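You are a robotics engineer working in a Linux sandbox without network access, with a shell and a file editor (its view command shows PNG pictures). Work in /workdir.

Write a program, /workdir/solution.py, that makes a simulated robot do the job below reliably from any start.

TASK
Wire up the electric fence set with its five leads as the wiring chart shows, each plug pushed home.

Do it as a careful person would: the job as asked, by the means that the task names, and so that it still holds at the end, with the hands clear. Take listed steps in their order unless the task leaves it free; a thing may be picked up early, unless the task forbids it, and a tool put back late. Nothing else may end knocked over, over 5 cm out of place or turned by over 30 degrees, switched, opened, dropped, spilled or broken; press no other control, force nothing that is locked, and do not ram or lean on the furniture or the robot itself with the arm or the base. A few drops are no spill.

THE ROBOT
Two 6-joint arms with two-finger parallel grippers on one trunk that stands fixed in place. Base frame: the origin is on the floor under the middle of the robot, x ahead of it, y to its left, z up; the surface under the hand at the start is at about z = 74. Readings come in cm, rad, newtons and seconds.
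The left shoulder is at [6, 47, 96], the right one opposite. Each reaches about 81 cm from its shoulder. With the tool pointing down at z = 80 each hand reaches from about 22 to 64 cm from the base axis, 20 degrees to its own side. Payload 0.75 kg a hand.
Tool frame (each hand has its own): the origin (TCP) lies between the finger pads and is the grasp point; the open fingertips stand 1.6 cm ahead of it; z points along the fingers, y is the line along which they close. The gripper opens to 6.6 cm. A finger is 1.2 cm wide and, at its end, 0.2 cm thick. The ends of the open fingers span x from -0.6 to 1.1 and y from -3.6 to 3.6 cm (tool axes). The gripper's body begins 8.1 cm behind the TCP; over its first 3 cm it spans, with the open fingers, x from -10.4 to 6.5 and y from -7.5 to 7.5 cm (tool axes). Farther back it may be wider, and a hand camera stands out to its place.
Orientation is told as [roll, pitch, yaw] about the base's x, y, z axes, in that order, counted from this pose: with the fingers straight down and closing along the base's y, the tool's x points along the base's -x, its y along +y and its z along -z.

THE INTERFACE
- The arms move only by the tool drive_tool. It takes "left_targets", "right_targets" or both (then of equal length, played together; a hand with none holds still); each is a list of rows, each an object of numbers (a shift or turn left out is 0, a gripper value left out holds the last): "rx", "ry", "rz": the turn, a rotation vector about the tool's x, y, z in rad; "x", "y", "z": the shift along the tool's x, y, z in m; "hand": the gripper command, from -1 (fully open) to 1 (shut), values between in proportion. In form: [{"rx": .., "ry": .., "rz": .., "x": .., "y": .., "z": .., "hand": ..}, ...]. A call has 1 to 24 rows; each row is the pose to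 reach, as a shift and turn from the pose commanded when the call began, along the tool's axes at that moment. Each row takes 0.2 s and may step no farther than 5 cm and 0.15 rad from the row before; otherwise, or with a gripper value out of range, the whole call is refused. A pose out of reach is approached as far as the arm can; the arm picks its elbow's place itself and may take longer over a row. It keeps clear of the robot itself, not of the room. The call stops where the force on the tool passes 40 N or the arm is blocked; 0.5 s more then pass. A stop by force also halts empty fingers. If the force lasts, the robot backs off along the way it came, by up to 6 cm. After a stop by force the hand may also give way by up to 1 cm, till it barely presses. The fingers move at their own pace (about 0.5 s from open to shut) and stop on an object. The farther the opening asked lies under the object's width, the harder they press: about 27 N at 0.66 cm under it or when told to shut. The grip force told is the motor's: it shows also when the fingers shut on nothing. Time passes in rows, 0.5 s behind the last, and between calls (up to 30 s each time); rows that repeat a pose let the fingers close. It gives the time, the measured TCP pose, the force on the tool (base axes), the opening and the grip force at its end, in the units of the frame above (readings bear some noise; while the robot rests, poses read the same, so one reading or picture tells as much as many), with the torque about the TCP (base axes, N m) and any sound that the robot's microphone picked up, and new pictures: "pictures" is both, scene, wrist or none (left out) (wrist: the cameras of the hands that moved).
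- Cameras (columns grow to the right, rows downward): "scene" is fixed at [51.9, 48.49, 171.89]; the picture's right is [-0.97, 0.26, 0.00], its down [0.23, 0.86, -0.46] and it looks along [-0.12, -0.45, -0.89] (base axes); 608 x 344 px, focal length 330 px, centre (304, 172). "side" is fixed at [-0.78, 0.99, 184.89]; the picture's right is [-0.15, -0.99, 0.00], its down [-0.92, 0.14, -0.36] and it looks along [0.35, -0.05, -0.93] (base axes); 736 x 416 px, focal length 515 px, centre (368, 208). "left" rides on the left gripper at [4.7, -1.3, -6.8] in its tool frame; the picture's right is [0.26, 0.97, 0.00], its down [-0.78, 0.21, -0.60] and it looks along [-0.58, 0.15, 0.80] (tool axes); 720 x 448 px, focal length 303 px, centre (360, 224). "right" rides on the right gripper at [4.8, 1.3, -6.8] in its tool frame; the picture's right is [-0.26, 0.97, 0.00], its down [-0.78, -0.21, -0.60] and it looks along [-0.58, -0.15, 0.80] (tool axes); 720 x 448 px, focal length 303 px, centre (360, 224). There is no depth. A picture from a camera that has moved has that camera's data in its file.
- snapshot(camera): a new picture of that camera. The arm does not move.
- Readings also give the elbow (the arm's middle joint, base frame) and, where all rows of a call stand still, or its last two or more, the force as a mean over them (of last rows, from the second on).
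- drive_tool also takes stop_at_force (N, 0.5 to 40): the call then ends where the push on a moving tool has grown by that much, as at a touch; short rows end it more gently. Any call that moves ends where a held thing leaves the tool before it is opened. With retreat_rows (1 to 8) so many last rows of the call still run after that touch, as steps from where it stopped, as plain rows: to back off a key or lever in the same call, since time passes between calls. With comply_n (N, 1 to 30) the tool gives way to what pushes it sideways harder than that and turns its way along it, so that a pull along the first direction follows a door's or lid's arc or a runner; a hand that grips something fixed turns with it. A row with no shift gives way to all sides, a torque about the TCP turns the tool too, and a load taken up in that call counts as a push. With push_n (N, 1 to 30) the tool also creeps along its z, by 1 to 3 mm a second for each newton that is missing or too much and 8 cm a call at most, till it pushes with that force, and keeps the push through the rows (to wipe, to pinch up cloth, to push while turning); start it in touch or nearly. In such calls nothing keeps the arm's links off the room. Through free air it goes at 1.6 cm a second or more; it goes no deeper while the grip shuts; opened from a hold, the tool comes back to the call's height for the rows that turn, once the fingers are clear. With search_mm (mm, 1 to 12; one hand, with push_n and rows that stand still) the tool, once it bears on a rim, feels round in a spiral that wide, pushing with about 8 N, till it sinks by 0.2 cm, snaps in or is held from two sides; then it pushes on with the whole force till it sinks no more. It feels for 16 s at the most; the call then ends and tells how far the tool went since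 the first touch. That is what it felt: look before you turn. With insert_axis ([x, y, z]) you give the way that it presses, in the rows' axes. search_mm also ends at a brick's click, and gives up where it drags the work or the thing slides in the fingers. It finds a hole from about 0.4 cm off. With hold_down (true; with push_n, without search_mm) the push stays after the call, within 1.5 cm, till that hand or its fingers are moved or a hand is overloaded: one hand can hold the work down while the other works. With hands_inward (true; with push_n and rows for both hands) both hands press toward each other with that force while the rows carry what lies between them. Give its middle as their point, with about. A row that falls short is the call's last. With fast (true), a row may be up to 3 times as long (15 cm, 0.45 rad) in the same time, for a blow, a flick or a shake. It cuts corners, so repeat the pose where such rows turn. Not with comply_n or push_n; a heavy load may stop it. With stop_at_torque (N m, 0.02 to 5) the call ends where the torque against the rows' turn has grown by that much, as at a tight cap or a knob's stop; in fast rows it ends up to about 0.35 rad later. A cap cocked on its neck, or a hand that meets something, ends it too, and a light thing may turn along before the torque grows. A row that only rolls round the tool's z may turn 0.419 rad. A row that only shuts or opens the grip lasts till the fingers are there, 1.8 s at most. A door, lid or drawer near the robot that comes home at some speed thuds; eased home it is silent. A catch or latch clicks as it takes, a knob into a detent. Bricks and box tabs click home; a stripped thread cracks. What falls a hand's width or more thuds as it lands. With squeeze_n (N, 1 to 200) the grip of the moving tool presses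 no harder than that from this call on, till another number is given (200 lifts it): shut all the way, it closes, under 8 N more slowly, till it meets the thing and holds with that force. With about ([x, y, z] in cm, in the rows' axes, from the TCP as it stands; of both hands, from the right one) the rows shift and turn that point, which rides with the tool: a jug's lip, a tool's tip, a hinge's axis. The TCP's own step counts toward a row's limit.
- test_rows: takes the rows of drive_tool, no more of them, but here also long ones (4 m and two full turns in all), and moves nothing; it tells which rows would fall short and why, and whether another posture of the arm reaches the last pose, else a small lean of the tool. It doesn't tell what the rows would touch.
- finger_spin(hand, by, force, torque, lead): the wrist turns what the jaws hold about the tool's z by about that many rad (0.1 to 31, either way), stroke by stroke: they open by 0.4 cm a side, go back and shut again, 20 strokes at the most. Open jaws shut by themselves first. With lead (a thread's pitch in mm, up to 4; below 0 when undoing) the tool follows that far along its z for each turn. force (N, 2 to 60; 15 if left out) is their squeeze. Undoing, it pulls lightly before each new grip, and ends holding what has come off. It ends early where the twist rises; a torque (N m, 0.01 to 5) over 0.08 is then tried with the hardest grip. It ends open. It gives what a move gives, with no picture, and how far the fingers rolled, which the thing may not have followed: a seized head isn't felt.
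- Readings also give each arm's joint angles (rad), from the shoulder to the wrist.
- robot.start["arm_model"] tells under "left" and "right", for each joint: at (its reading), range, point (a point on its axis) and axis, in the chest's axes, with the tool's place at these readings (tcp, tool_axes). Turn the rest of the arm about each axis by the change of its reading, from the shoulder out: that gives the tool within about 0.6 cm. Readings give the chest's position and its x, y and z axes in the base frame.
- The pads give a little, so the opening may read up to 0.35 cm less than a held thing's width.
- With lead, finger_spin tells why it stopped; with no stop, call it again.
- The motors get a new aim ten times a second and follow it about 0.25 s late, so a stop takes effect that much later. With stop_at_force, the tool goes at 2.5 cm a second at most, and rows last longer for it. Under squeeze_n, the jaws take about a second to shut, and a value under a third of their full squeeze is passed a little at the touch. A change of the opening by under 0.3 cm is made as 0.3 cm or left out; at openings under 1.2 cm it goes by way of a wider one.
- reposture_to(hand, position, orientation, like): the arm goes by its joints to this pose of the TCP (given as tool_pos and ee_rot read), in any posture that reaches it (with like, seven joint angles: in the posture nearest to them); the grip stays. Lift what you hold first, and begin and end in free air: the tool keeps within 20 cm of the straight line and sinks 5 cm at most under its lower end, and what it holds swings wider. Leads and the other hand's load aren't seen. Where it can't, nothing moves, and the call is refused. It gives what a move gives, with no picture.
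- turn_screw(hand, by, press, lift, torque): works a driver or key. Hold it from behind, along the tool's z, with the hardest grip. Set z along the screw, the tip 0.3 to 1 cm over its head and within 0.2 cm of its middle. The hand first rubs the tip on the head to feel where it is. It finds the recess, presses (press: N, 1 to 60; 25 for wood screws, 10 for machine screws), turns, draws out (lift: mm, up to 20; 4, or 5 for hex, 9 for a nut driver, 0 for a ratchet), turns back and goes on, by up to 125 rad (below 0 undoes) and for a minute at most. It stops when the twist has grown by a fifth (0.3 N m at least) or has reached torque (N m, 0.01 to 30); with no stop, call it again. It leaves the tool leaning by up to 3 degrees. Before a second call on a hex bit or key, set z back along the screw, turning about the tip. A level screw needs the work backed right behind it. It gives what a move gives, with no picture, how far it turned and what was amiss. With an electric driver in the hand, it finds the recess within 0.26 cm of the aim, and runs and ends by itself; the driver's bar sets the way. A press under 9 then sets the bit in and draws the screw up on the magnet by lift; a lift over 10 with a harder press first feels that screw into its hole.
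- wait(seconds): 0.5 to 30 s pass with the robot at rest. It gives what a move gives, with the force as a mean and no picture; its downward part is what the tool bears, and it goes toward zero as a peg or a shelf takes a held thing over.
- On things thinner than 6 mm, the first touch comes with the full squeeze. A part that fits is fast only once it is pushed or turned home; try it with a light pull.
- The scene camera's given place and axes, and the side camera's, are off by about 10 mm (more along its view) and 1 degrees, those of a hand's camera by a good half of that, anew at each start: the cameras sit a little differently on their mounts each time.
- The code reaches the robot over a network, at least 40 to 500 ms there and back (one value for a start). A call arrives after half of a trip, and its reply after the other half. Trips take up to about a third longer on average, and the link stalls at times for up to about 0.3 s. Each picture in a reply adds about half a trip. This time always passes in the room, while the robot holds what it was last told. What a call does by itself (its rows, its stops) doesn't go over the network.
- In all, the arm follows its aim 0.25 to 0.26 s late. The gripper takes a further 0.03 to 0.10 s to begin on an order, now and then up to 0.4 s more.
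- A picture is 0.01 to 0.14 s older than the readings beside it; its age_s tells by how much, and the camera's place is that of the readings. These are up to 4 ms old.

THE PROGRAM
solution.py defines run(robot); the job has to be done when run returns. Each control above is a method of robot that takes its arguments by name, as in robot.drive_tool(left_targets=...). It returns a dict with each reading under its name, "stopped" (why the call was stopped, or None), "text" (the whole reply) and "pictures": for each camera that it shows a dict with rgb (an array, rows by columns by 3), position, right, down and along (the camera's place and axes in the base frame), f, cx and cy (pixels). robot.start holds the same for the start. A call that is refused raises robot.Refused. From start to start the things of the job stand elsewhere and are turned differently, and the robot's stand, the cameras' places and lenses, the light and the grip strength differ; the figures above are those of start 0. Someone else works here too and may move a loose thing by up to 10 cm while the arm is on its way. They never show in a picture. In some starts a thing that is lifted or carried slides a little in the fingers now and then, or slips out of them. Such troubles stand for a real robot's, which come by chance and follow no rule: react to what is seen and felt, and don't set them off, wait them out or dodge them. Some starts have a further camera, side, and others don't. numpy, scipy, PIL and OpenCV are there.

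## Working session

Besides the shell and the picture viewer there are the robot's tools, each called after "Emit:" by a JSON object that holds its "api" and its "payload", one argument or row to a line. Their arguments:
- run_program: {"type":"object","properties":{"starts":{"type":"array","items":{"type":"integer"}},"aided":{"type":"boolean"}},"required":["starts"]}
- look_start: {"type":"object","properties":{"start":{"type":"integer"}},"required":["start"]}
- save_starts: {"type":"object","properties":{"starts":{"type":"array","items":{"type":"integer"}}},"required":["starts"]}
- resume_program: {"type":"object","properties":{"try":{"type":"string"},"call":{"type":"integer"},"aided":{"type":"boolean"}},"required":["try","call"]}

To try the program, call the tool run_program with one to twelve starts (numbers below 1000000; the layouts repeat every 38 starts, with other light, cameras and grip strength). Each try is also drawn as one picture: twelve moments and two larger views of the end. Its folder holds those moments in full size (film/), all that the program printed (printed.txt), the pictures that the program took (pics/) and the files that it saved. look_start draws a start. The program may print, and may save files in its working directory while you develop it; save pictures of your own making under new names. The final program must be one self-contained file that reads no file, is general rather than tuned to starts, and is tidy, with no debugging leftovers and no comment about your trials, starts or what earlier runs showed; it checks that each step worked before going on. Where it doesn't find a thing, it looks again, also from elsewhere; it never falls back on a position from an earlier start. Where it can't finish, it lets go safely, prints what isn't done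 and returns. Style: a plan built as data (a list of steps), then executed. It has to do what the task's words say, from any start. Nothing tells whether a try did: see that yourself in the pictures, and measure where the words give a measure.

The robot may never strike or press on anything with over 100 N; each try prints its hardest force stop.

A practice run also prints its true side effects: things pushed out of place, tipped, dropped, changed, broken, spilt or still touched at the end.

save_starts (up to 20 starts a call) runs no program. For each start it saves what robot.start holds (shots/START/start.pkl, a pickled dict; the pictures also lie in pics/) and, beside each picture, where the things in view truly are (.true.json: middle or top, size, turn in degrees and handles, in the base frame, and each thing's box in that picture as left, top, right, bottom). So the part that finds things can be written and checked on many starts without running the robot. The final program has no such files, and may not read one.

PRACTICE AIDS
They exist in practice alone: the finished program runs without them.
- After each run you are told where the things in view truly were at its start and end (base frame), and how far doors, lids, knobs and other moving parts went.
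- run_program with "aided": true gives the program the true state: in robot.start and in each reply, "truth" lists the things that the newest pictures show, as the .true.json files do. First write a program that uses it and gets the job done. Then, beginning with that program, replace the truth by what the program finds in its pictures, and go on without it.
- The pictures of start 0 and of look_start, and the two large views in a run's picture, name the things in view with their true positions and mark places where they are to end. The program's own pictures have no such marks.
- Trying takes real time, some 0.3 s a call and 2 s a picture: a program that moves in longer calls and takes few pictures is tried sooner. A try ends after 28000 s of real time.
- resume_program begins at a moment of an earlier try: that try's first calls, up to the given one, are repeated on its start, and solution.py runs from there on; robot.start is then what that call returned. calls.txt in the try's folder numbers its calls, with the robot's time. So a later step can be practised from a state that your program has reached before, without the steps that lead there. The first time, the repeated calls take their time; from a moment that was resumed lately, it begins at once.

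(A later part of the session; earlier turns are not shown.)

```bash
cd /workdir && cat src/p2.py
```

```text
# ------------------------------------------------------------------- pictures and outline fitting


class View:
    """One picture of a hand camera, placed in the base frame.

    faint is the brightness gradient at which an edge counts half.
    """

    def __init__(self, picture, arm, faint):
        given = np.array([picture["right"], picture["down"], picture["along"]], float).T
        self.tool_place, self.tool_axes, self.opening = arm.place, arm.axes, arm.opening
        self.axes = arm.twist @ Rotation.from_matrix(given).as_matrix()
        self.place = (arm.place + arm.twist @ (np.array(picture["position"]) - arm.place)
                      + arm.axes @ arm.mount)
        self.focal = picture["f"]
        self.centre = np.array([picture["cx"], picture["cy"]]) - 0.5
        self.image = cv2.GaussianBlur(picture["rgb"].astype(np.float32), (0, 0), 0.7)
        self.size = np.array(self.image.shape[1::-1])
        self.faint, self.edge_maps = faint, {}

    def project(self, points):
        local = (points - self.place) @ self.axes
        return local[..., :2] / np.maximum(local[..., 2:], 0.5) * self.focal + self.centre

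    def inside(self, pixels):
        return ((pixels >= 1) & (pixels <= self.size - 2)).all(-1)

    @staticmethod
    def sample(image, pixels):
        flat = pixels.reshape(-1, pixels.shape[-2], 2).astype(np.float32)
        values = cv2.remap(image, flat[..., 0], flat[..., 1], cv2.INTER_LINEAR,
                           borderMode=cv2.BORDER_REPLICATE)
        return values.reshape(pixels.shape[:-1] + image.shape[2:])

    def plan_view(self, height, low, high, step):
        """The picture as a map of a level plane: colours, their places, and which are in view."""
        x, y = np.meshgrid(np.arange(low[0], high[0], step), np.arange(low[1], high[1], step),
                           indexing="ij")
        places = np.dstack([x, y, np.full(x.shape, height)])
        pixels = self.project(places)
        free = self.sample(self.past_fingers(), pixels) > 0
        return self.sample(self.image, pixels), places, self.inside(pixels) & free

    def past_fingers(self):
        """A mask of the pixels that the fingers leave free."""
        mask = np.ones(self.image.shape[:2], np.uint8)
        for side in (-1, 1):
            corners = finger_corners(self.opening, side, (0, 5.5))
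            pixels = self.project(self.tool_place + corners @ self.tool_axes.T)
            cv2.fillConvexPoly(mask, cv2.convexHull(pixels.astype(np.int32)), 0)
        return cv2.erode(mask, np.ones((5, 5)))

    def outline(self, points, tangents):
        """Pixels and normals of outline points."""
        pixels = self.project(points)
        along = unit(self.project(points + 0.01 * tangents) - pixels + 1e-9)
        return pixels, np.stack([along[..., 1], -along[..., 0]], -1)

    def support(self, outline, blur=0.7):
        """For each outline point, how well an edge of its direction shows there (-1 to 1)."""
        if blur not in self.edge_maps:
            gx, gy = (cv2.Sobel(self.image, -1, *order) / 8 for order in ((1, 0), (0, 1)))
            xx, xy, yy = (gx * gx).sum(2), (gx * gy).sum(2), (gy * gy).sum(2)
            doubled = np.dstack([xx - yy, 2 * xy]) / (xx + yy + self.faint**2)[..., None]
            self.edge_maps[blur] = cv2.GaussianBlur(doubled, (0, 0), blur)
        pixels, normals = self.outline(*outline)
        found, nx, ny = self.sample(self.edge_maps[blur], pixels), normals[..., 0], normals[..., 1]
        agreement = found[..., 0] * (nx * nx - ny * ny) + found[..., 1] * 2 * nx * ny
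        return agreement * self.inside(pixels)

    def nearest_edges(self, pixels, normals, reach):
        """Offset and strength of the best edge across each outline point."""
        offsets = np.arange(-reach - 1, reach + 1.01, 0.25)
        profile = self.sample(self.image, pixels[:, None] + offsets[:, None] * normals[:, None])
        strength, offsets = norm(profile[:, 4:] - profile[:, :-4]), offsets[2:-2]
        middle = strength[:, 1:-1]
        peak = (middle >= strength[:, 2:]) & (middle > strength[:, :-2])
        merit = np.sqrt(middle) * peak * np.exp(-0.5 * (offsets[1:-1] / reach) ** 2)
        rows, best = np.arange(len(pixels)), np.clip(merit.argmax(1) + 1, 2, len(offsets) - 3)
        before, top, after = (strength[rows, best + k] for k in (-2, 0, 2))
        fine = np.clip(0.5 * (before - after) / np.minimum(before - 2 * top + after, -1e-3), -1, 1)
        return offsets[best] + 0.5 * fine, top * (merit.max(1) > 0) * self.inside(pixels)


def search_outline(views, model, spread, count=500, seed=0):
    """Coarse search for the parameters at which model(parameters, view) lies on edges."""
    random, spread = np.random.default_rng(seed), np.array(spread)
    trials = random.normal(0, 1, (3 * count, len(spread))) * spread
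    trials[0] = 0
    for blur in (3, 2, 2, 1.5, 1, 1, 0.7):
        merit = np.mean([view.support(model(trials, view), blur).mean(-1) for view in views], 0)
        merit -= 0.004 * ((trials / spread) ** 2).sum(1)
        best = trials[np.argsort(-merit)[:count // 20]]
        one, other = best[random.integers(len(best), size=(2, count))]
        trials = (best.repeat(20, 0) + 0.5 * (one - other) * random.random((count, 1))
                  + random.normal(0, 0.02, one.shape) * spread)
        trials[0] = best[0]
    return trials[0]


def fit_outline(views, model, start, spread, reaches=(4, 3, 2, 2, 1.5, 1.5)):
    """Robust fit of a model's outline to the edges near it. Gives parameters and their support."""
    values, prior = np.array(start, float), 1 / np.array(spread) ** 2
    for reach in reaches:
        offsets, strengths, slopes = [], [], []
        for view in views:
            points, tangents = model(values + 1e-4 * np.eye(len(values) + 1, len(values)), view)
            pixels, normals = view.outline(points[-1], tangents[-1])
            offset, strength = view.nearest_edges(pixels, normals, reach)
            offsets.append(offset)
            strengths.append(strength / (1.25 * view.faint))
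            slopes.append(((view.project(points[:-1]) - pixels) * normals).sum(-1).T / 1e-4)
        offset, strength, slope = map(np.concatenate, (offsets, strengths, slopes))
        step = np.zeros(len(values))
        for power in (1, 1, 2, 2, 2, 2):
            miss = (offset - slope @ step) / (reach / 4)
            weight = strength**2 / (strength**2 + 1) / (1 + miss**2) ** power / 0.4**2
            step = np.linalg.solve(slope.T @ (weight[:, None] * slope) + np.diag(prior),
                                   slope.T @ (weight * offset) - prior * values)
        values = values + step
    return values, np.mean([view.support(model(values[None], view)).mean() for view in views])


# ------------------------------------------------------------------------------ camera and fingers

FINGER_END, FINGER_MIDDLE, FINGER_HALF_WIDTH = 1.6, 0.25, 0.48  # tool z and x of a fingertip


def finger_corners(opening, side, depths):
    """The corners of one finger's cross-sections at some depths behind its tip (tool axes)."""
    return np.array([[FINGER_MIDDLE + edge * (FINGER_HALF_WIDTH + 0.21 * depth),
                      side * (opening / 2 - 0.02 + (0.26 + 0.44 * depth if outer else 0.05 * depth)),
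                      FINGER_END - depth] for depth in depths for outer in (0, 1) for edge in (1, -1)])


def finger_outline(shift, view):
    """The outline of both fingertips for a camera that sits off by shift (tool axes)."""
    camera = (view.place - view.tool_place) @ view.tool_axes
    edges = []
    for side in (-1, 1):
        corners = finger_corners(view.opening, side, (0, 3))
        inner_face_shows = side * camera[1] < 0 or view.opening > 5
        pairs = ((2, 6), (0, 1), (1, 5)) if inner_face_shows else ((2, 6),)
        edges += [(corners[i], corners[j] - corners[i]) for i, j in pairs]
    share = np.linspace(0.08, 0.92, 14)[:, None]
    points = np.vstack([start + share * run for start, run in edges])
    tangents = np.vstack([np.tile(run, (len(share), 1)) for _, run in edges]) @ view.tool_axes.T
    points = view.tool_place + (points - shift[:, None]) @ view.tool_axes.T
    return points, np.broadcast_to(tangents, points.shape)


def find_camera_mount(views):
    """Where the camera truly sits, from the fingertips at several openings, and the support."""
    spread = (0.45, 0.35, 0.55)
    return fit_outline(views, finger_outline, search_outline(views, finger_outline, spread), spread)


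# ------------------------------------------------------------------------------------ the board

TABLE, SOCKET_TOP = 74.0, 80.22
RING_RADIUS, HOLE_RADIUS = 1.11, 0.366
# The sockets from the robot's left to its right: name, distance along the row, and the warmth
# (red less blue, over their sum) of the box that carries it.
SOCKETS = [
    ("PAINEL SOL", 0.0, 0.05), ("BATERIA 12 V", 10.5, 0.05),
    ("REGULADOR SOL", 21.3, -0.45), ("REGULADOR BAT", 26.5, -0.45), ("REGULADOR CARGA", 31.7, -0.45),
    ("ELETRIFICADOR 12 V", 40.8, 0.7), ("ELETRIFICADOR CERCA", 47.5, 0.7),
    ("ELETRIFICADOR TERRA", 53.2, 0.7), ("TESTE CERCA", 64.0, 0.12), ("TESTE TERRA", 70.0, 0.12),
]
SOCKET_NAMES, ROW, BOX_WARMTH = (np.array(column) for column in zip(*SOCKETS))


def socket_row(board):
    """The sockets' places for a board at (x, y of the first socket, turn)."""
    return np.array([board[0], board[1], SOCKET_TOP]) + np.outer(ROW, heading(board[2] - np.pi / 2))


def find_dark_dots(view, height, low, high):
    """Places and merits of what looks like a socket's hole on a level plane, the best first."""
    colours, places, seen = view.plan_view(height, low, high, 0.1)
    grey = cv2.GaussianBlur((colours.min(2) + colours.mean(2)) / 2, (0, 0), 0.8)
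    reach = norm(np.moveaxis(np.mgrid[-12:13, -12:13], 0, -1))
    ring = ((reach > 6.5) & (reach < 8.5)).astype(np.uint8)
    darkest, brightest = cv2.erode(grey, ring), cv2.dilate(grey, ring)
    merit = (darkest - grey - 0.5 * (brightest - darkest)) / (brightest + 30) * seen
    peaks = np.argwhere((merit == cv2.dilate(merit, np.ones((15, 15)))) & (merit > 0.06))
    peaks = tuple(peaks[np.argsort(-merit[tuple(peaks.T)])[:16]].T)
    return places[peaks], merit[peaks]


def colour_around(view, centres, radius):
    """The median colour on a level circle round each centre."""
    circle = radius * heading(np.linspace(0, 2 * np.pi, 16, endpoint=False))
    return np.median(view.sample(view.image, view.project(centres[..., None, :] + circle)), -2)


def identify_sockets(view):
    """Which socket shows at which pixel, from the row's spacing and the boxes' colours."""
    spots, merit = find_dark_dots(view, SOCKET_TOP, (42, -62), (70, 45))
    if len(spots) < 4:
        return {}
    red, _, blue = colour_around(view, spots, 1.6).T
    off_colour = (red - blue) / (red + blue + 20) - BOX_WARMTH[:, None]
    vote = np.minimum(merit / 0.25, 1) * (0.2 + np.exp(-(off_colour / 0.3) ** 2))
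    best, found = 3.5, {}
    for a, b in itertools.permutations(spots, 2):
        if a[1] - b[1] < 8 or abs(a[0] - b[0]) > 0.2 * (a[1] - b[1]):
            continue
        for i, j in itertools.combinations(range(len(ROW)), 2):
            stretch = np.log(norm(a - b) / (ROW[j] - ROW[i]))
            if abs(stretch) > 0.2:
                continue
            miss = norm((a + np.outer((ROW - ROW[i]) / (ROW[j] - ROW[i]), b - a))[:, None] - spots)
            total = (np.exp(-0.5 * (miss / 0.6) ** 2) * vote).max(1).sum() - 20 * stretch**2
            if total > best:
                best = total
                found = {k: view.project(spots[row.argmin()])
                         for k, row in enumerate(miss) if row.min() < 1.1}
    return found


def fit_board(sightings):
    """The board's place and each arm's twist, from (side, view, sockets seen in it)."""
    sides = sorted({side for side, _, _ in sightings})

    def misses(values):
        row, twists = socket_row(values[:3]), values[3:3 + 3 * len(sides)].reshape(-1, 3)
        slack = values[3 + 3 * len(sides):].reshape(-1, 6)
        result = [values[2:3] / 0.02, twists.ravel() / 0.05, (slack / ([0.3] * 3 + [0.01] * 3)).ravel()]
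        for (side, view, seen), own in zip(sightings, slack):
            turn = rotation(twists[sides.index(side)] + own[3:])
            places = view.tool_place + (row[list(seen)] - view.tool_place - own[:3]) @ turn
            result.append((view.project(places) - list(seen.values())).ravel())
        return np.concatenate(result)

    start = np.r_[53, 27, np.zeros(1 + 3 * len(sides) + 6 * len(sightings))]
    values = least_squares(misses, least_squares(misses, start).x, loss="soft_l1", f_scale=2).x
    return values[:3], {side: rotation(values[3 + 3 * k:6 + 3 * k]) for k, side in enumerate(sides)}


def ring_outline(centre, normal):
    """The rim of a socket's ring and of its dark hole."""
    angles = np.r_[np.arange(48) / 48, np.arange(24) / 24][:, None] * 2 * np.pi
    radius, height = np.repeat([[RING_RADIUS, 0], [HOLE_RADIUS, 0.035]], [48, 24], 0).T[..., None]
    first = unit(np.cross(normal, Y_AXIS))[..., None, :]
    second = np.cross(normal[..., None, :], first)
    outward = np.cos(angles) * first + np.sin(angles) * second
    points = centre[..., None, :] + height * normal[..., None, :] + radius * outward
    return points, np.cos(angles) * second - np.sin(angles) * first


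def find_ring(view, centre, spread):
    """A socket's centre and normal near the given centre, and the merit of the find."""
    spread = np.r_[spread, 0.03, 0.03]

    def model(values, _):
        return ring_outline(centre + values[:, :3], tilted(Z_AXIS, values[:, 3:]))

    def fitted(start):
        values, support = fit_outline([view], model, start, spread)
        found = centre + values[:3]
        hole, ring = (colour_around(view, found, radius).mean() for radius in (0.15, 0.75))
        log("     ring candidate", found, "support %.2f dark %.2f" % (support, 1 - hole / (ring + 10)))  #D
        merit = support * np.clip(2 - 2 * hole / (ring + 10), 0, 1)
        return found, tilted(Z_AXIS, values[3:]), merit

    reach = np.minimum(5 * spread[:2], (4, np.diff(ROW).min() / 2))
    dots, _ = find_dark_dots(view, centre[2], centre[:2] - reach - 1, centre[:2] + reach + 1)
    starts = [np.r_[shift, 0, 0] for shift in dots - centre if (abs(shift[:2]) < reach).all()][:2]
    starts.append(search_outline([view], model, spread * [1, 1, 0.3, 0.3, 0.3]))
    return max(map(fitted, starts), key=lambda result: result[2])


# ------------------------------------------------------------------------------------ the plugs

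PIN_LENGTH, PIN_RADIUS, BODY_LENGTH, BODY_RADIUS, BOOT_LENGTH = 2.99, 0.309, 2.585, 0.685, 1.0
DIPS = (0, 0.45, 0.9)  # the slants at which a loose plug is looked for
# hue and its tolerance in degrees, and the least saturation
HUES = {"yellow": (56, 20, 0.22), "blue": (220, 22, 0.3), "red": (1, 14, 0.45), "green": (120, 45, 0.25)}


@dataclass
class Plug:
    """front is where the pin leaves the body; axis points to the pin's tip."""
    front: np.ndarray
    axis: np.ndarray
    merit: float = 0.0
    seen_from: np.ndarray = None

    def at(self, distance):
        return self.front + distance * self.axis

    @property
    def middle(self):
        return self.at(-BODY_LENGTH / 2)

    @property
    def rear(self):
        return self.at(-BODY_LENGTH - BOOT_LENGTH)

    @property
    def tip(self):
        return self.at(PIN_LENGTH)

    @property
    def dip(self):
        return np.arcsin(-self.axis[2])

    @property
    def plane(self):
        """The normal of the plane through the axis and the camera that saw it."""
        return unit(np.cross(self.middle - self.seen_from, self.axis))

    @property
    def floor(self):
        """The height of its lowest point."""
        return min(self.middle[2] - BODY_RADIUS, self.at(PIN_LENGTH - PIN_RADIUS)[2] - PIN_RADIUS)


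def plug_outline(front, axis, camera):
    """The outline of pin, body and boot as seen from camera, for any array of poses."""
    front, axis = front[..., None, :], axis[..., None, :]
    ahead = dot(camera - front, axis)
    toward = camera - front - ahead * axis
    distance, toward = norm(toward)[..., None], unit(toward)
    across = np.cross(axis, toward)
    boot = np.linspace(0.2, 0.85, 5)
    along = np.r_[np.linspace(0.15, PIN_LENGTH - 0.42, 16), np.linspace(-0.15, 0.15 - BODY_LENGTH, 16),
                  -BODY_LENGTH - boot * BOOT_LENGTH][:, None]
    radius = np.r_[[PIN_RADIUS] * 16, [BODY_RADIUS] * 16, 0.4 - 0.13 * boot][:, None]
    lean = np.minimum(radius / distance, 1)
    parts = [(front + along * axis + radius * (lean * toward + side * np.sqrt(1 - lean**2) * across),
              axis + 0 * along) for side in (-1, 1)]
    angles = np.linspace(-1, 1, 10)[:, None]
    for at, faces_camera in ((0, ahead > 0), (-BODY_LENGTH, ahead < -BODY_LENGTH)):
        rim = np.where(faces_camera, -toward, toward)
        parts.append((front + at * axis + BODY_RADIUS * (np.cos(angles) * rim + np.sin(angles) * across),
                      np.cos(angles) * across - np.sin(angles) * rim))
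    ball = front + (PIN_LENGTH - PIN_RADIUS) * axis
    onward = np.cross(across, unit(camera - ball))
    parts.append((ball + PIN_RADIUS * (np.cos(angles) * -onward + np.sin(angles) * across),
                  np.cos(angles) * across + np.sin(angles) * onward))
    return tuple(np.concatenate(part, -2) for part in zip(*parts))


def fit_plug(view, plug, across, spread, seeds=0):
    """A plug's pose near the given one, with its support as merit.

    spread: shift along the axis, across it (the given way) and the third way; tilt both ways.
    """
    third = unit(np.cross(plug.axis, across))
    frame = np.array([plug.axis, np.cross(third, plug.axis), third])

    def pose(values):
        return plug.front + values[..., :3] @ frame, unit(plug.axis + values[..., 3:] @ frame[1:])

    def model(values, _):
        return plug_outline(*pose(values), view.place)

    starts = [np.zeros(5)] + [search_outline([view], model, spread, seed=seed) for seed in range(seeds)]
    values, support = max((fit_outline([view], model, start, spread) for start in starts),
                          key=lambda result: result[1])
    return Plug(*pose(values), support, view.place)


def likeness(colours, colour, wood):
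    """How much each pixel looks like a plug's colour, or grey like its pin, from 0 to 1."""
    hue, saturation, value = np.moveaxis(cv2.cvtColor(colours / 255, cv2.COLOR_RGB2HSV), -1, 0)
    grey = np.clip((0.4 - saturation) / 0.12, 0, 1)
    if colour == "grey":
        return grey
    if colour == "black":
        return grey * np.clip((0.68 - value / wood) / 0.12, 0, 1)
    middle, tolerance, least = HUES[colour]
    off = abs((hue - middle + 180) % 360 - 180) / tolerance
    return np.clip((1 - off) / 0.35, 0, 1) * np.clip((saturation - least) / 0.1 + 0.5, 0, 1)


class ColourMap:
    """A picture as a map of where plugs of one colour may lie, at one height."""
    STEP = 0.125

    def __init__(self, view, colour, low, high, height):
        self.view, self.height = view, height
        colours, self.places, seen = view.plan_view(height, low - 5, high + 5, self.STEP)
        wood = np.percentile(colours.max(2)[seen], 65) / 255 + 0.01 if seen.any() else 1
        body, self.grey, self.black = (likeness(colours, kind, wood).astype(np.float32) * seen
                                       for kind in (colour, "grey", "black"))
        gaps = cv2.getStructuringElement(cv2.MORPH_ELLIPSE, (7, 7))
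        self.body, self.seen = cv2.morphologyEx(body, cv2.MORPH_CLOSE, gaps), np.float32(seen)
        self.within = ((self.places[..., :2] >= low) & (self.places[..., :2] <= high)).all(-1)

    def blobs(self):
        """The middles of patches of the colour that are about as large as a plug's body."""
        near, far = (cv2.GaussianBlur(self.body, (0, 0), cm / self.STEP) for cm in (0.45, 1.2))
        blob = near - far
        peaks = (blob == cv2.dilate(blob, np.ones((17, 17)))) & (blob > 0.25) & self.within
        return self.places[peaks][np.argsort(-blob[peaks])[:6]]

    def merit(self, fronts, axes):
        """How well the colours suit plugs in these poses; 0 where they do not."""
        camera = self.view.place
        sides = unit(np.cross(fronts - camera, axes))

        def mean(image, alongs, acrosses=(0,)):
            along, across = grid(alongs, acrosses).T[..., None]
            rays = fronts[:, None] + along * axes[:, None] + across * sides[:, None] - camera
            spots = camera + rays * (self.height - camera[2]) / np.minimum(rays[..., 2:], -0.1)
            return View.sample(image, (spots - self.places[0, 0])[..., 1::-1] / self.STEP).mean(1)

        length, pin = np.linspace(-2.4, -0.25, 6), np.linspace(0.9, 2.7, 6)
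        body = mean(self.body, length, (-0.45, 0, 0.45)) - mean(self.body, length, (-1.2, 1.2))
        metal = mean(self.grey, pin, (-0.15, 0.15)) - mean(self.grey, pin, (-0.9, 0.9))
        cord = mean(self.body, pin) + mean(self.body, (3.6, 4.0))
        in_view = mean(self.seen, np.linspace(-3, 2, 6), (-0.7, 0.7)) > 0.7
        merit = body + 0.5 * metal - 0.25 * cord + 0.2 * mean(self.black, (-3.0, -3.3))
        return merit * (in_view & (body > 0.45) & (metal - 0.4 * cord > 0.1))


def find_plugs(view, colour, low, high, floor=TABLE, dips=DIPS):
    """The plugs of a colour within a rectangle, the most certain first.

    A plug lies level on the floor, or its cord holds it up at a slant with the pin on the floor.
    """
    colours = ColourMap(view, colour, low, high, floor + BODY_RADIUS)
    turn, slide, sway = grid(np.radians(range(0, 360, 6)), np.linspace(-0.9, 0.9, 7),
                             (-0.15, 0, 0.15)).T[..., None]
    plugs = []
    for blob, dip in itertools.product(colours.blobs(), dips):
        ray = blob - view.place
        axes = np.cos(dip) * heading(turn[:, 0]) - np.sin(dip) * Z_AXIS
        sides = unit(np.cross(ray, axes))
        middle = blob + ray / ray[2] * max(0, 4 * np.sin(dip) - 0.4)
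        fronts = middle + (slide + BODY_LENGTH / 2) * axes + sway * sides
        merits = colours.merit(fronts, axes)
        reversed_ones = np.cos(turn[:, 0] - turn[merits.argmax()]) < 0
        for k in {merits.argmax(), (merits * reversed_ones).argmax()}:
            if merits[k] > 0.75 * merits.max():
                spread = (0.4, 0.3, 0.3 + 1.2 * dip, 0.12, 0.06 + 0.25 * dip)
                plug = fit_plug(view, Plug(fronts[k], axes[k]), sides[k], spread, 1)
                merit = colours.merit(plug.front[None], plug.axis[None])[0]
                log("     candidate", colour, plug.middle, plug.axis, "dip %.2f colour %.2f support %.2f" % (dip, merit, plug.merit))  #D
                if plug.merit > 0.27 and merit > 0 and abs(plug.dip - dip) < 0.4:
                    plugs.append(replace(plug, merit=plug.merit * merit * (1 - 0.2 * dip)))
    return distinct(plugs)


def distinct(plugs):
    """The most certain of each group of sightings of one plug."""
    kept = []
    for plug in sorted(plugs, key=lambda plug: -plug.merit):
        if all(norm((plug.middle - other.middle) * [1, 1, 0.3]) > 2.5 for other in kept):
            kept.append(plug)
    return kept
```

```bash
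cd /workdir && cat src/p3.py src/p4.py
```

```text
# ------------------------------------------------------------------------------------- one arm

FULL_OPENING = 6.6


class Trouble(Exception):
    """A step did not work; the message says what was seen or felt."""


class Arm:
    """An arm with its camera. Poses are true ones: the readings, corrected by what was seen."""

    def __init__(self, robot, side):
        self.robot, self.side = robot, side
        self.twist = np.eye(3)      # turns the tool's axes as read into the true ones
        self.mount = np.zeros(3)    # the camera's true place less the given one, in tool axes
        self.read(robot.start)
        self.aim = self.joints      # the commanded posture

    def read(self, reply):
        self.reply = reply
        self.place = np.array(reply[self.side + "_tool_pos"], float)
        turn = Rotation.from_euler("xyz", reply[self.side + "_ee_rot"]).as_matrix()
        self.axes_read = turn @ FINGERS_DOWN
        self.opening = reply[self.side + "_gripper_width"]
        self.force = np.array(reply[self.side + "_wrist_force"], float)
        joints = np.delete(np.array(reply[self.side + "_joint angles"], float), 2)
        place, axes, _ = forward(self.side, joints)
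        self.joints = joints + self.joint_step(joints, self.place - place,
                                               rotation_vector(self.axes_read @ axes.T))

    @property
    def axes(self):
        return self.twist @ self.axes_read

    @property
    def holds_plug(self):
        return 1.0 < self.opening < 1.5 and self.reply[self.side + "_finger_force"] > 5

    def posture(self, place, axes):
        return inverse(self.side, np.asarray(place, float), self.twist.T @ axes)

    def joint_step(self, joints, shift, turn, point=np.zeros(3)):
        """The small change of posture that shifts a tool point and turns the tool as asked."""
        weight = np.array([50, 50, 50, 250, 250, 250])
        slope = weight[:, None] * jacobian(self.side, joints, point)
        return np.linalg.solve(slope.T @ slope + 400 * np.eye(6),
                               slope.T @ (weight * np.r_[shift, turn]))

    def send(self, postures, opening=None, picture=False, **options):
        """Commands postures, one a row. Tells whether all of them were carried out."""
        for first in range(0, len(postures), 24):
            chunk = np.array(postures[first:first + 24])
            origin, frame, _ = forward(self.side, self.aim)
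            places, axes, _ = forward(self.side, chunk)
            moves = np.hstack([(places - origin) @ frame / 100, rotation_vector(frame.T @ axes)])
            rows = [dict(zip(("x", "y", "z", "rx", "ry", "rz"), move)) for move in moves.tolist()]
            if opening is not None:
                rows = [dict(row, hand=1 - 2 * opening / FULL_OPENING) for row in rows]
            wanted = "wrist" if picture and first + 24 >= len(postures) else "none"
            self.read(self.robot.drive_tool(**{self.side + "_targets": rows}, pictures=wanted,
                                            **options))
            self.aim = chunk[-1]
            log_call(self, len(rows), options)  #D
            if self.reply["stopped"] or "out of reach" in self.reply["text"]:
                self.aim = self.joints
                return False
        return True

    def follow(self, path, pace=3.0, settle=0, free=True, **options):
        """Goes along a fine path of postures, leading each joint by its play.

        pace is the largest step of a row. With free, the arm touches nothing at the end, so a
        lag beyond the play is the arm's sag and is left out of the next move.
        """
        lead, rows = self.aim - self.joints, []
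        places, axes, _ = forward(self.side, np.array(path))
        size = np.maximum(norm(np.diff(places, axis=0)) / pace,
                          norm(rotation_vector(axes[1:] @ np.swapaxes(axes[:-1], 1, 2))) / 0.11)
        size = np.maximum(size, abs(np.diff(path, axis=0)).max(1) / 0.16)
        along = np.r_[0, np.cumsum(size + 1e-9)]
        marks = np.linspace(0, along[-1], int(along[-1]) + 2)
        knots = np.array([np.interp(marks, along, joint) for joint in np.transpose(path)]).T
        for before, knot in zip(knots, knots[1:]):
            lead = np.where(abs(knot - before) > 7e-4, np.sign(knot - before) * JOINT_PLAY, lead)
            rows.append(knot + lead)
        done = self.send(rows + rows[-1:] * settle, **options)
        if free:
            self.aim = self.joints + np.clip(self.aim - self.joints, -JOINT_PLAY, JOINT_PLAY)
        return done

    def line(self, place, axes=None, start=None):
        """Postures along a straight, evenly turning way of the tool."""
        joints = self.joints if start is None else start
        origin, frame, _ = forward(self.side, joints)
        turn = np.zeros(3) if axes is None else rotation_vector(self.twist.T @ axes @ frame.T)
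        count = 2 + int(norm(place - origin) / 0.7 + norm(turn) / 0.04)
        path = [joints]
        for share in np.linspace(0, 1, count + 1)[1:]:
            here, now, _ = forward(self.side, path[-1])
            shift = origin + share * (place - origin) - here
            rest = rotation_vector(rotation(share * turn) @ frame @ now.T)
            path.append(path[-1] + self.joint_step(path[-1], shift, rest))

    def move(self, place, axes=None, within=np.inf, **options):
        """Goes straight to a pose, and makes up for it if it ends farther off than within."""
        for _ in range(3):
            if not self.follow(self.line(place, axes), **options):
                return False
            if norm(self.place - place) < within:
                break
        return True

    def nudge(self, point, shift, **options):
        """One small step of a tool point, with hardly any turn."""
        step = self.joint_step(self.joints, shift, np.zeros(3), point)
        return self.follow([self.joints, self.joints + step], **options)

    def grip(self, opening, rows=3, **options):
        """Sets the fingers; a stop by force halts them, so the order may have to be repeated."""
        return any(self.send([self.aim] * rows, opening, **options) for _ in range(3))

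    def relax(self):
        """Takes the command back to where the arm is, so that it presses on nothing."""
        self.send([self.joints])

    def push_down(self, force, rows):
        """Pushes straight down with a force. Tells whether something snapped."""
        self.send([self.aim] * rows, push_n=force, comply_n=1, insert_axis=(-self.axes[2]).tolist())
        downward = self.joint_step(self.joints, -Z_AXIS, np.zeros(3))
        self.aim = self.joints + JOINT_PLAY * np.clip(downward / 0.01, -1, 1)
        return "snap" in self.reply["text"]

    def view(self, faint=8.0):
        """What the hand camera sees now."""
        if self.side not in self.reply.get("pictures", {}):
            self.send([self.aim], picture=True)
        return View(self.reply["pictures"][self.side], self, faint)

    def view_in(self, reply):
        """An earlier reply's picture, placed by what is known of the camera now."""
        then = copy.copy(self)
        then.read(reply)
        return then.view()


# ------------------------------------------------------------------------------------- planning

PICK_OPENING, LOOK_OPENING = 2.8, 1.3
GRIP_POINT = np.array([FINGER_MIDDLE, 0, 1.0])  # where a plug's axis is to cross the fingers
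GRIP_BACK = 1.15  # how far behind the plug's front it is to cross them
CAMERA, SIGHT = np.array([4.7, 0, -6.8]), np.array([-0.28, 0, 0.96])  # a free line of sight
OUTWARD = {"left": 1, "right": -1}
BLOCKED = 1000.0  # the cost of what cannot be done

GRIPPER = np.vstack([
    grid((-3, 3), np.linspace(-7.5, 7.5, 7), (-8.1, -10)),   # rails
    grid((-10.9, -8.6, -6.3), (-2.2, 0, 2.2), (-9.4, -13)),  # motor
    grid((4.7, 6.6), (-3.3, 0, 3.3), (-6, -8)),              # camera
    grid((-2.6, 2.6), (-3.8, 3.8), (-4.4,)),                 # roots of the fingers
    grid((-3, 3), (-3, 3), (-14, -18, -23)),                 # wrist
])
FINGERTIPS = grid((-0.1, 0.75), (-1.7, 1.7), (FINGER_END,))


@dataclass
class Grasp:
    """A way to take a plug: the angle from the fingers to the pin and the roll round the pin.

    Both may be arrays, for many grasps at once.
    """
    angle: float
    roll: float = 0.0
    cost: float = 0.0

    def down(self, plug):
        """The way across the plug along which the fingers go over it."""
        level = unit(np.cross(plug.axis, Z_AXIS) + 1e-9 * X_AXIS)
        roll = np.asarray(self.roll)[..., None]
        return np.cos(roll) * np.cross(plug.axis, level) - np.sin(roll) * level

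    def pose(self, plug):
        """The tool's place and axes: the plug deep in the fingers, but these above its floor."""
        angle, down = np.asarray(self.angle)[..., None], self.down(plug)
        x = np.sin(angle) * plug.axis - np.cos(angle) * down
        z = np.cos(angle) * plug.axis + np.sin(angle) * down
        axes = np.stack([x, np.cross(z, x), z], -1)
        place = plug.at(-GRIP_BACK) - axes @ GRIP_POINT
        lowest = place[..., 2:] + (axes[..., 2, :] @ FINGERTIPS.T).min(-1, keepdims=True)
        lift = np.maximum(0, plug.floor + 0.03 - lowest) / np.maximum(-down[..., 2:], 0.2)
        return place - lift * down, axes

    def hover(self, plug):
        place, axes = self.pose(plug)
        return place - 3.5 * axes[..., 2] + 1.5 * Z_AXIS, axes

    def held(self, plug):
        """The plug in the tool's frame."""
        place, axes = self.pose(plug)
        return Plug((plug.front - place) @ axes, plug.axis @ axes)


LEVELLING = Grasp(np.radians(52))
USUAL_HOLD = Grasp(np.radians(55)).held(Plug(np.zeros(3), X_AXIS))


def good_hold(held):
    """Whether a plug lies in the fingers so that it can be seen and pushed home."""
    angle = np.degrees(np.arctan2(held.axis[0], held.axis[2]))
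    back = (held.front[0] - FINGER_MIDDLE) / held.axis[0]
    return (held.merit > 0.3 and 40 < angle < 64 and 0.3 < back < 1.9
            and held.at(-back)[2] < 1.45 and held.tip[0] < 4.35)


class Room:
    """What the arms must keep clear of, and ways around it."""

    def __init__(self, board=(55, 27, 0)):
        self.sockets = dict(zip(SOCKET_NAMES, socket_row(board)))
        self.low, self.high = socket_row(board).min(0), socket_row(board).max(0)
        self.taken = set()  # the sockets with a plug in them

    def obstacles(self):
        far, low, high = 500, self.low, self.high
        boxes = [((-far, -far, 0), (far, far, TABLE)),
                 ((-far, -far, 0), (17.3, far, 85)),           # the robot's stand
                 ((high[0] + 8, -far, 0), (far, far, 102)),    # chart and solar panel
                 (low - [5.2, 5, 9], high + [5.2, 5, -5]),     # the board
                 (low - [3.7, 3.2, 9], high + [3.7, 3.2, 0])]  # the boxes
        boxes += [(self.sockets[name] - 0.8, self.sockets[name] + [0.8, 0.8, 5])
                  for name in self.taken]
        return np.array(boxes, float)

    def distance(self, points, skip_table=False):
        """The least distance of a set of points from the obstacles; negative inside one."""
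        boxes = self.obstacles()[int(skip_table):]
        out = np.maximum(boxes[:, 0] - points[..., None, :], points[..., None, :] - boxes[:, 1])
        return (norm(np.maximum(out, 0)) + np.minimum(out.max(-1), 0)).min((-1, -2))

    def clearance(self, arm, joints, extra=None):
        place, axes, elbow = forward(arm.side, joints)
        shape = GRIPPER if extra is None else np.vstack([GRIPPER, extra])
        points = place[..., None, :] + shape @ np.swapaxes(arm.twist @ axes, -1, -2)
        wrist = place - HAND * axes[..., 2]
        forearm = np.stack([wrist + share * (elbow - wrist) for share in (0, 0.3, 0.6)], -2)
        return np.minimum(self.distance(points), self.distance(forearm) - 3.5)

    def posture_cost(self, arm, joints):
        """High near the joints' limits, a stretched arm and obstacles."""
        room, joints = joint_room(joints), np.nan_to_num(joints)
        clearance, elbow = self.clearance(arm, joints), joints[..., 2]
        cost = (8 * np.maximum(0, 0.3 - room) + 6 * np.maximum(0, 0.8 - elbow)
                + 2 * np.maximum(0, 2 - clearance))
        return np.where((room > 0.06) & (clearance > 0.6) & (elbow > 0.33), cost, BLOCKED)

    def viewpoint(self, arm, target, distance, plane=None):
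        """A posture that shows a place from above, or from well outside a plane through it."""
        tilts = np.radians(grid(range(-50, 51, 10), range(-30, 41, 10), (0,)))
        axes = rotation(tilts) @ facing(-15 * OUTWARD[arm.side], 4)
        sights = axes @ SIGHT
        places = target - distance * sights - axes @ CAMERA
        postures = arm.posture(places, axes)
        rays = target - np.linspace(3, distance, 12)[:, None] * sights[:, None]
        costs = self.posture_cost(arm, postures) + 2 * norm(tilts)
        costs += 5 * (self.distance(rays, skip_table=True) < 0)
        costs += BLOCKED * ((places[:, 0] < 24) | (places[:, 2] < TABLE + 9))
        if plane is not None:
            costs += 12 * np.maximum(0, 0.6 - abs(sights @ plane))
        return postures[costs.argmin()], costs.min()

    def upright(self, arm, held, tip):
        """Postures that hold a plug upright with its tip at a place, and their costs."""
        yaws = np.arange(-42, 43, 7)
        axes = facing(0, -55)
        axes = about(2, np.radians(yaws)) @ turn_onto(axes @ held.axis, -Z_AXIS) @ axes
        postures = arm.posture(tip - axes @ held.tip, axes)
        return postures, self.posture_cost(arm, postures) + (yaws / 28) ** 2

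    def insertions(self, arm, held, socket):
        """Postures for the first look at a socket, and the costs of plugging in from them."""
        postures, costs = self.upright(arm, held, socket + [-5.5, 0, 2.5])
        seated, last_costs = self.upright(arm, held, socket - [0, 0, 1.5])
        return postures, np.maximum(costs, last_costs) + BLOCKED * (wrist_turn(postures, seated) > 2)

    def onward_cost(self, arm, postures, socket):
        """The cost of plugging in what is held in each of these postures."""
        ends, costs = self.insertions(arm, USUAL_HOLD, socket)
        return (costs + 0.25 * wrist_turn(postures[:, None], ends)).min(1)

    def grasp(self, arm, plug, socket=None):
        """The best grasp of a plug: for plugging it into socket or, with none, for moving it."""
        angles = (55, 60) if socket is not None else (80, 90, 70, 60, 100, 110, 120)
        rolls = [0] + [sign * roll for roll in (5, 10, 15, 22, 30, 45, 60, 80, 100) for sign in (1, -1)]
        angle, roll = np.radians(grid(angles, rolls)).T
        grasps = Grasp(angle, roll)
        place, axes = grasps.pose(plug)
        postures = np.array([arm.posture(place, axes), arm.posture(*grasps.hover(plug))])
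        costs = self.posture_cost(arm, postures).max(0) + 2 * abs(angle - angle[0]) + abs(roll)
        costs += BLOCKED * (wrist_turn(*postures) > 1.5)
        shallow = norm(place + axes @ GRIP_POINT - plug.at(-GRIP_BACK))
        costs += 12 * np.maximum(0, shallow - 0.12) + BLOCKED * (shallow > 0.5)
        tips = place[:, None] + FINGERTIPS @ np.swapaxes(axes, 1, 2)
        costs += 5 * np.maximum(0, 0.6 - self.distance(tips, skip_table=True))
        if socket is not None:
            costs += self.onward_cost(arm, postures[0], socket)
        best = costs.argmin()
        return Grasp(angle[best], roll[best], costs[best])

    def way(self, arm, goal, held=None, tether=None):
        """A clear path to a posture: straight there if that is free, otherwise higher up.

        tether is the place at which the held plug's cord is fast, and the cord's length.
        """
        extra = FINGERTIPS if held is None else np.vstack([FINGERTIPS, held.tip, held.rear])
        ends = np.array([arm.joints, goal])
        needed = min(2.0, self.clearance(arm, ends, extra).min() - 0.25)
        places, best = forward(arm.side, ends)[0], (-np.inf, None)
        for height in (0, 82, 86, 90, 95, 102):
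            first, last = (arm.line(np.r_[place[:2], max(place[2], height)], start=joints)
                           for place, joints in zip(places, ends))
            path = np.vstack([first, swing(arm.side, first[-1], last[-1]), last[::-1]])
            room = joint_room(path).min() - min(0.03, joint_room(ends).min() - 0.01)
            slack = min(self.clearance(arm, path, extra).min() - needed, 20 * room)
            if tether is not None:
                place, axes, _ = forward(arm.side, path)
                span = norm(place + arm.twist @ axes @ held.rear - tether[0])
                slack = min(slack, max(tether[1], span[0], span[-1]) + 0.3 - span.max())
            if slack >= 0:
                return path
            best = max(best, (slack, path), key=lambda entry: entry[0])
        if best[0] + needed < min(0.3, needed):
            raise Trouble("no clear way for the arm")
        return best[1]
```

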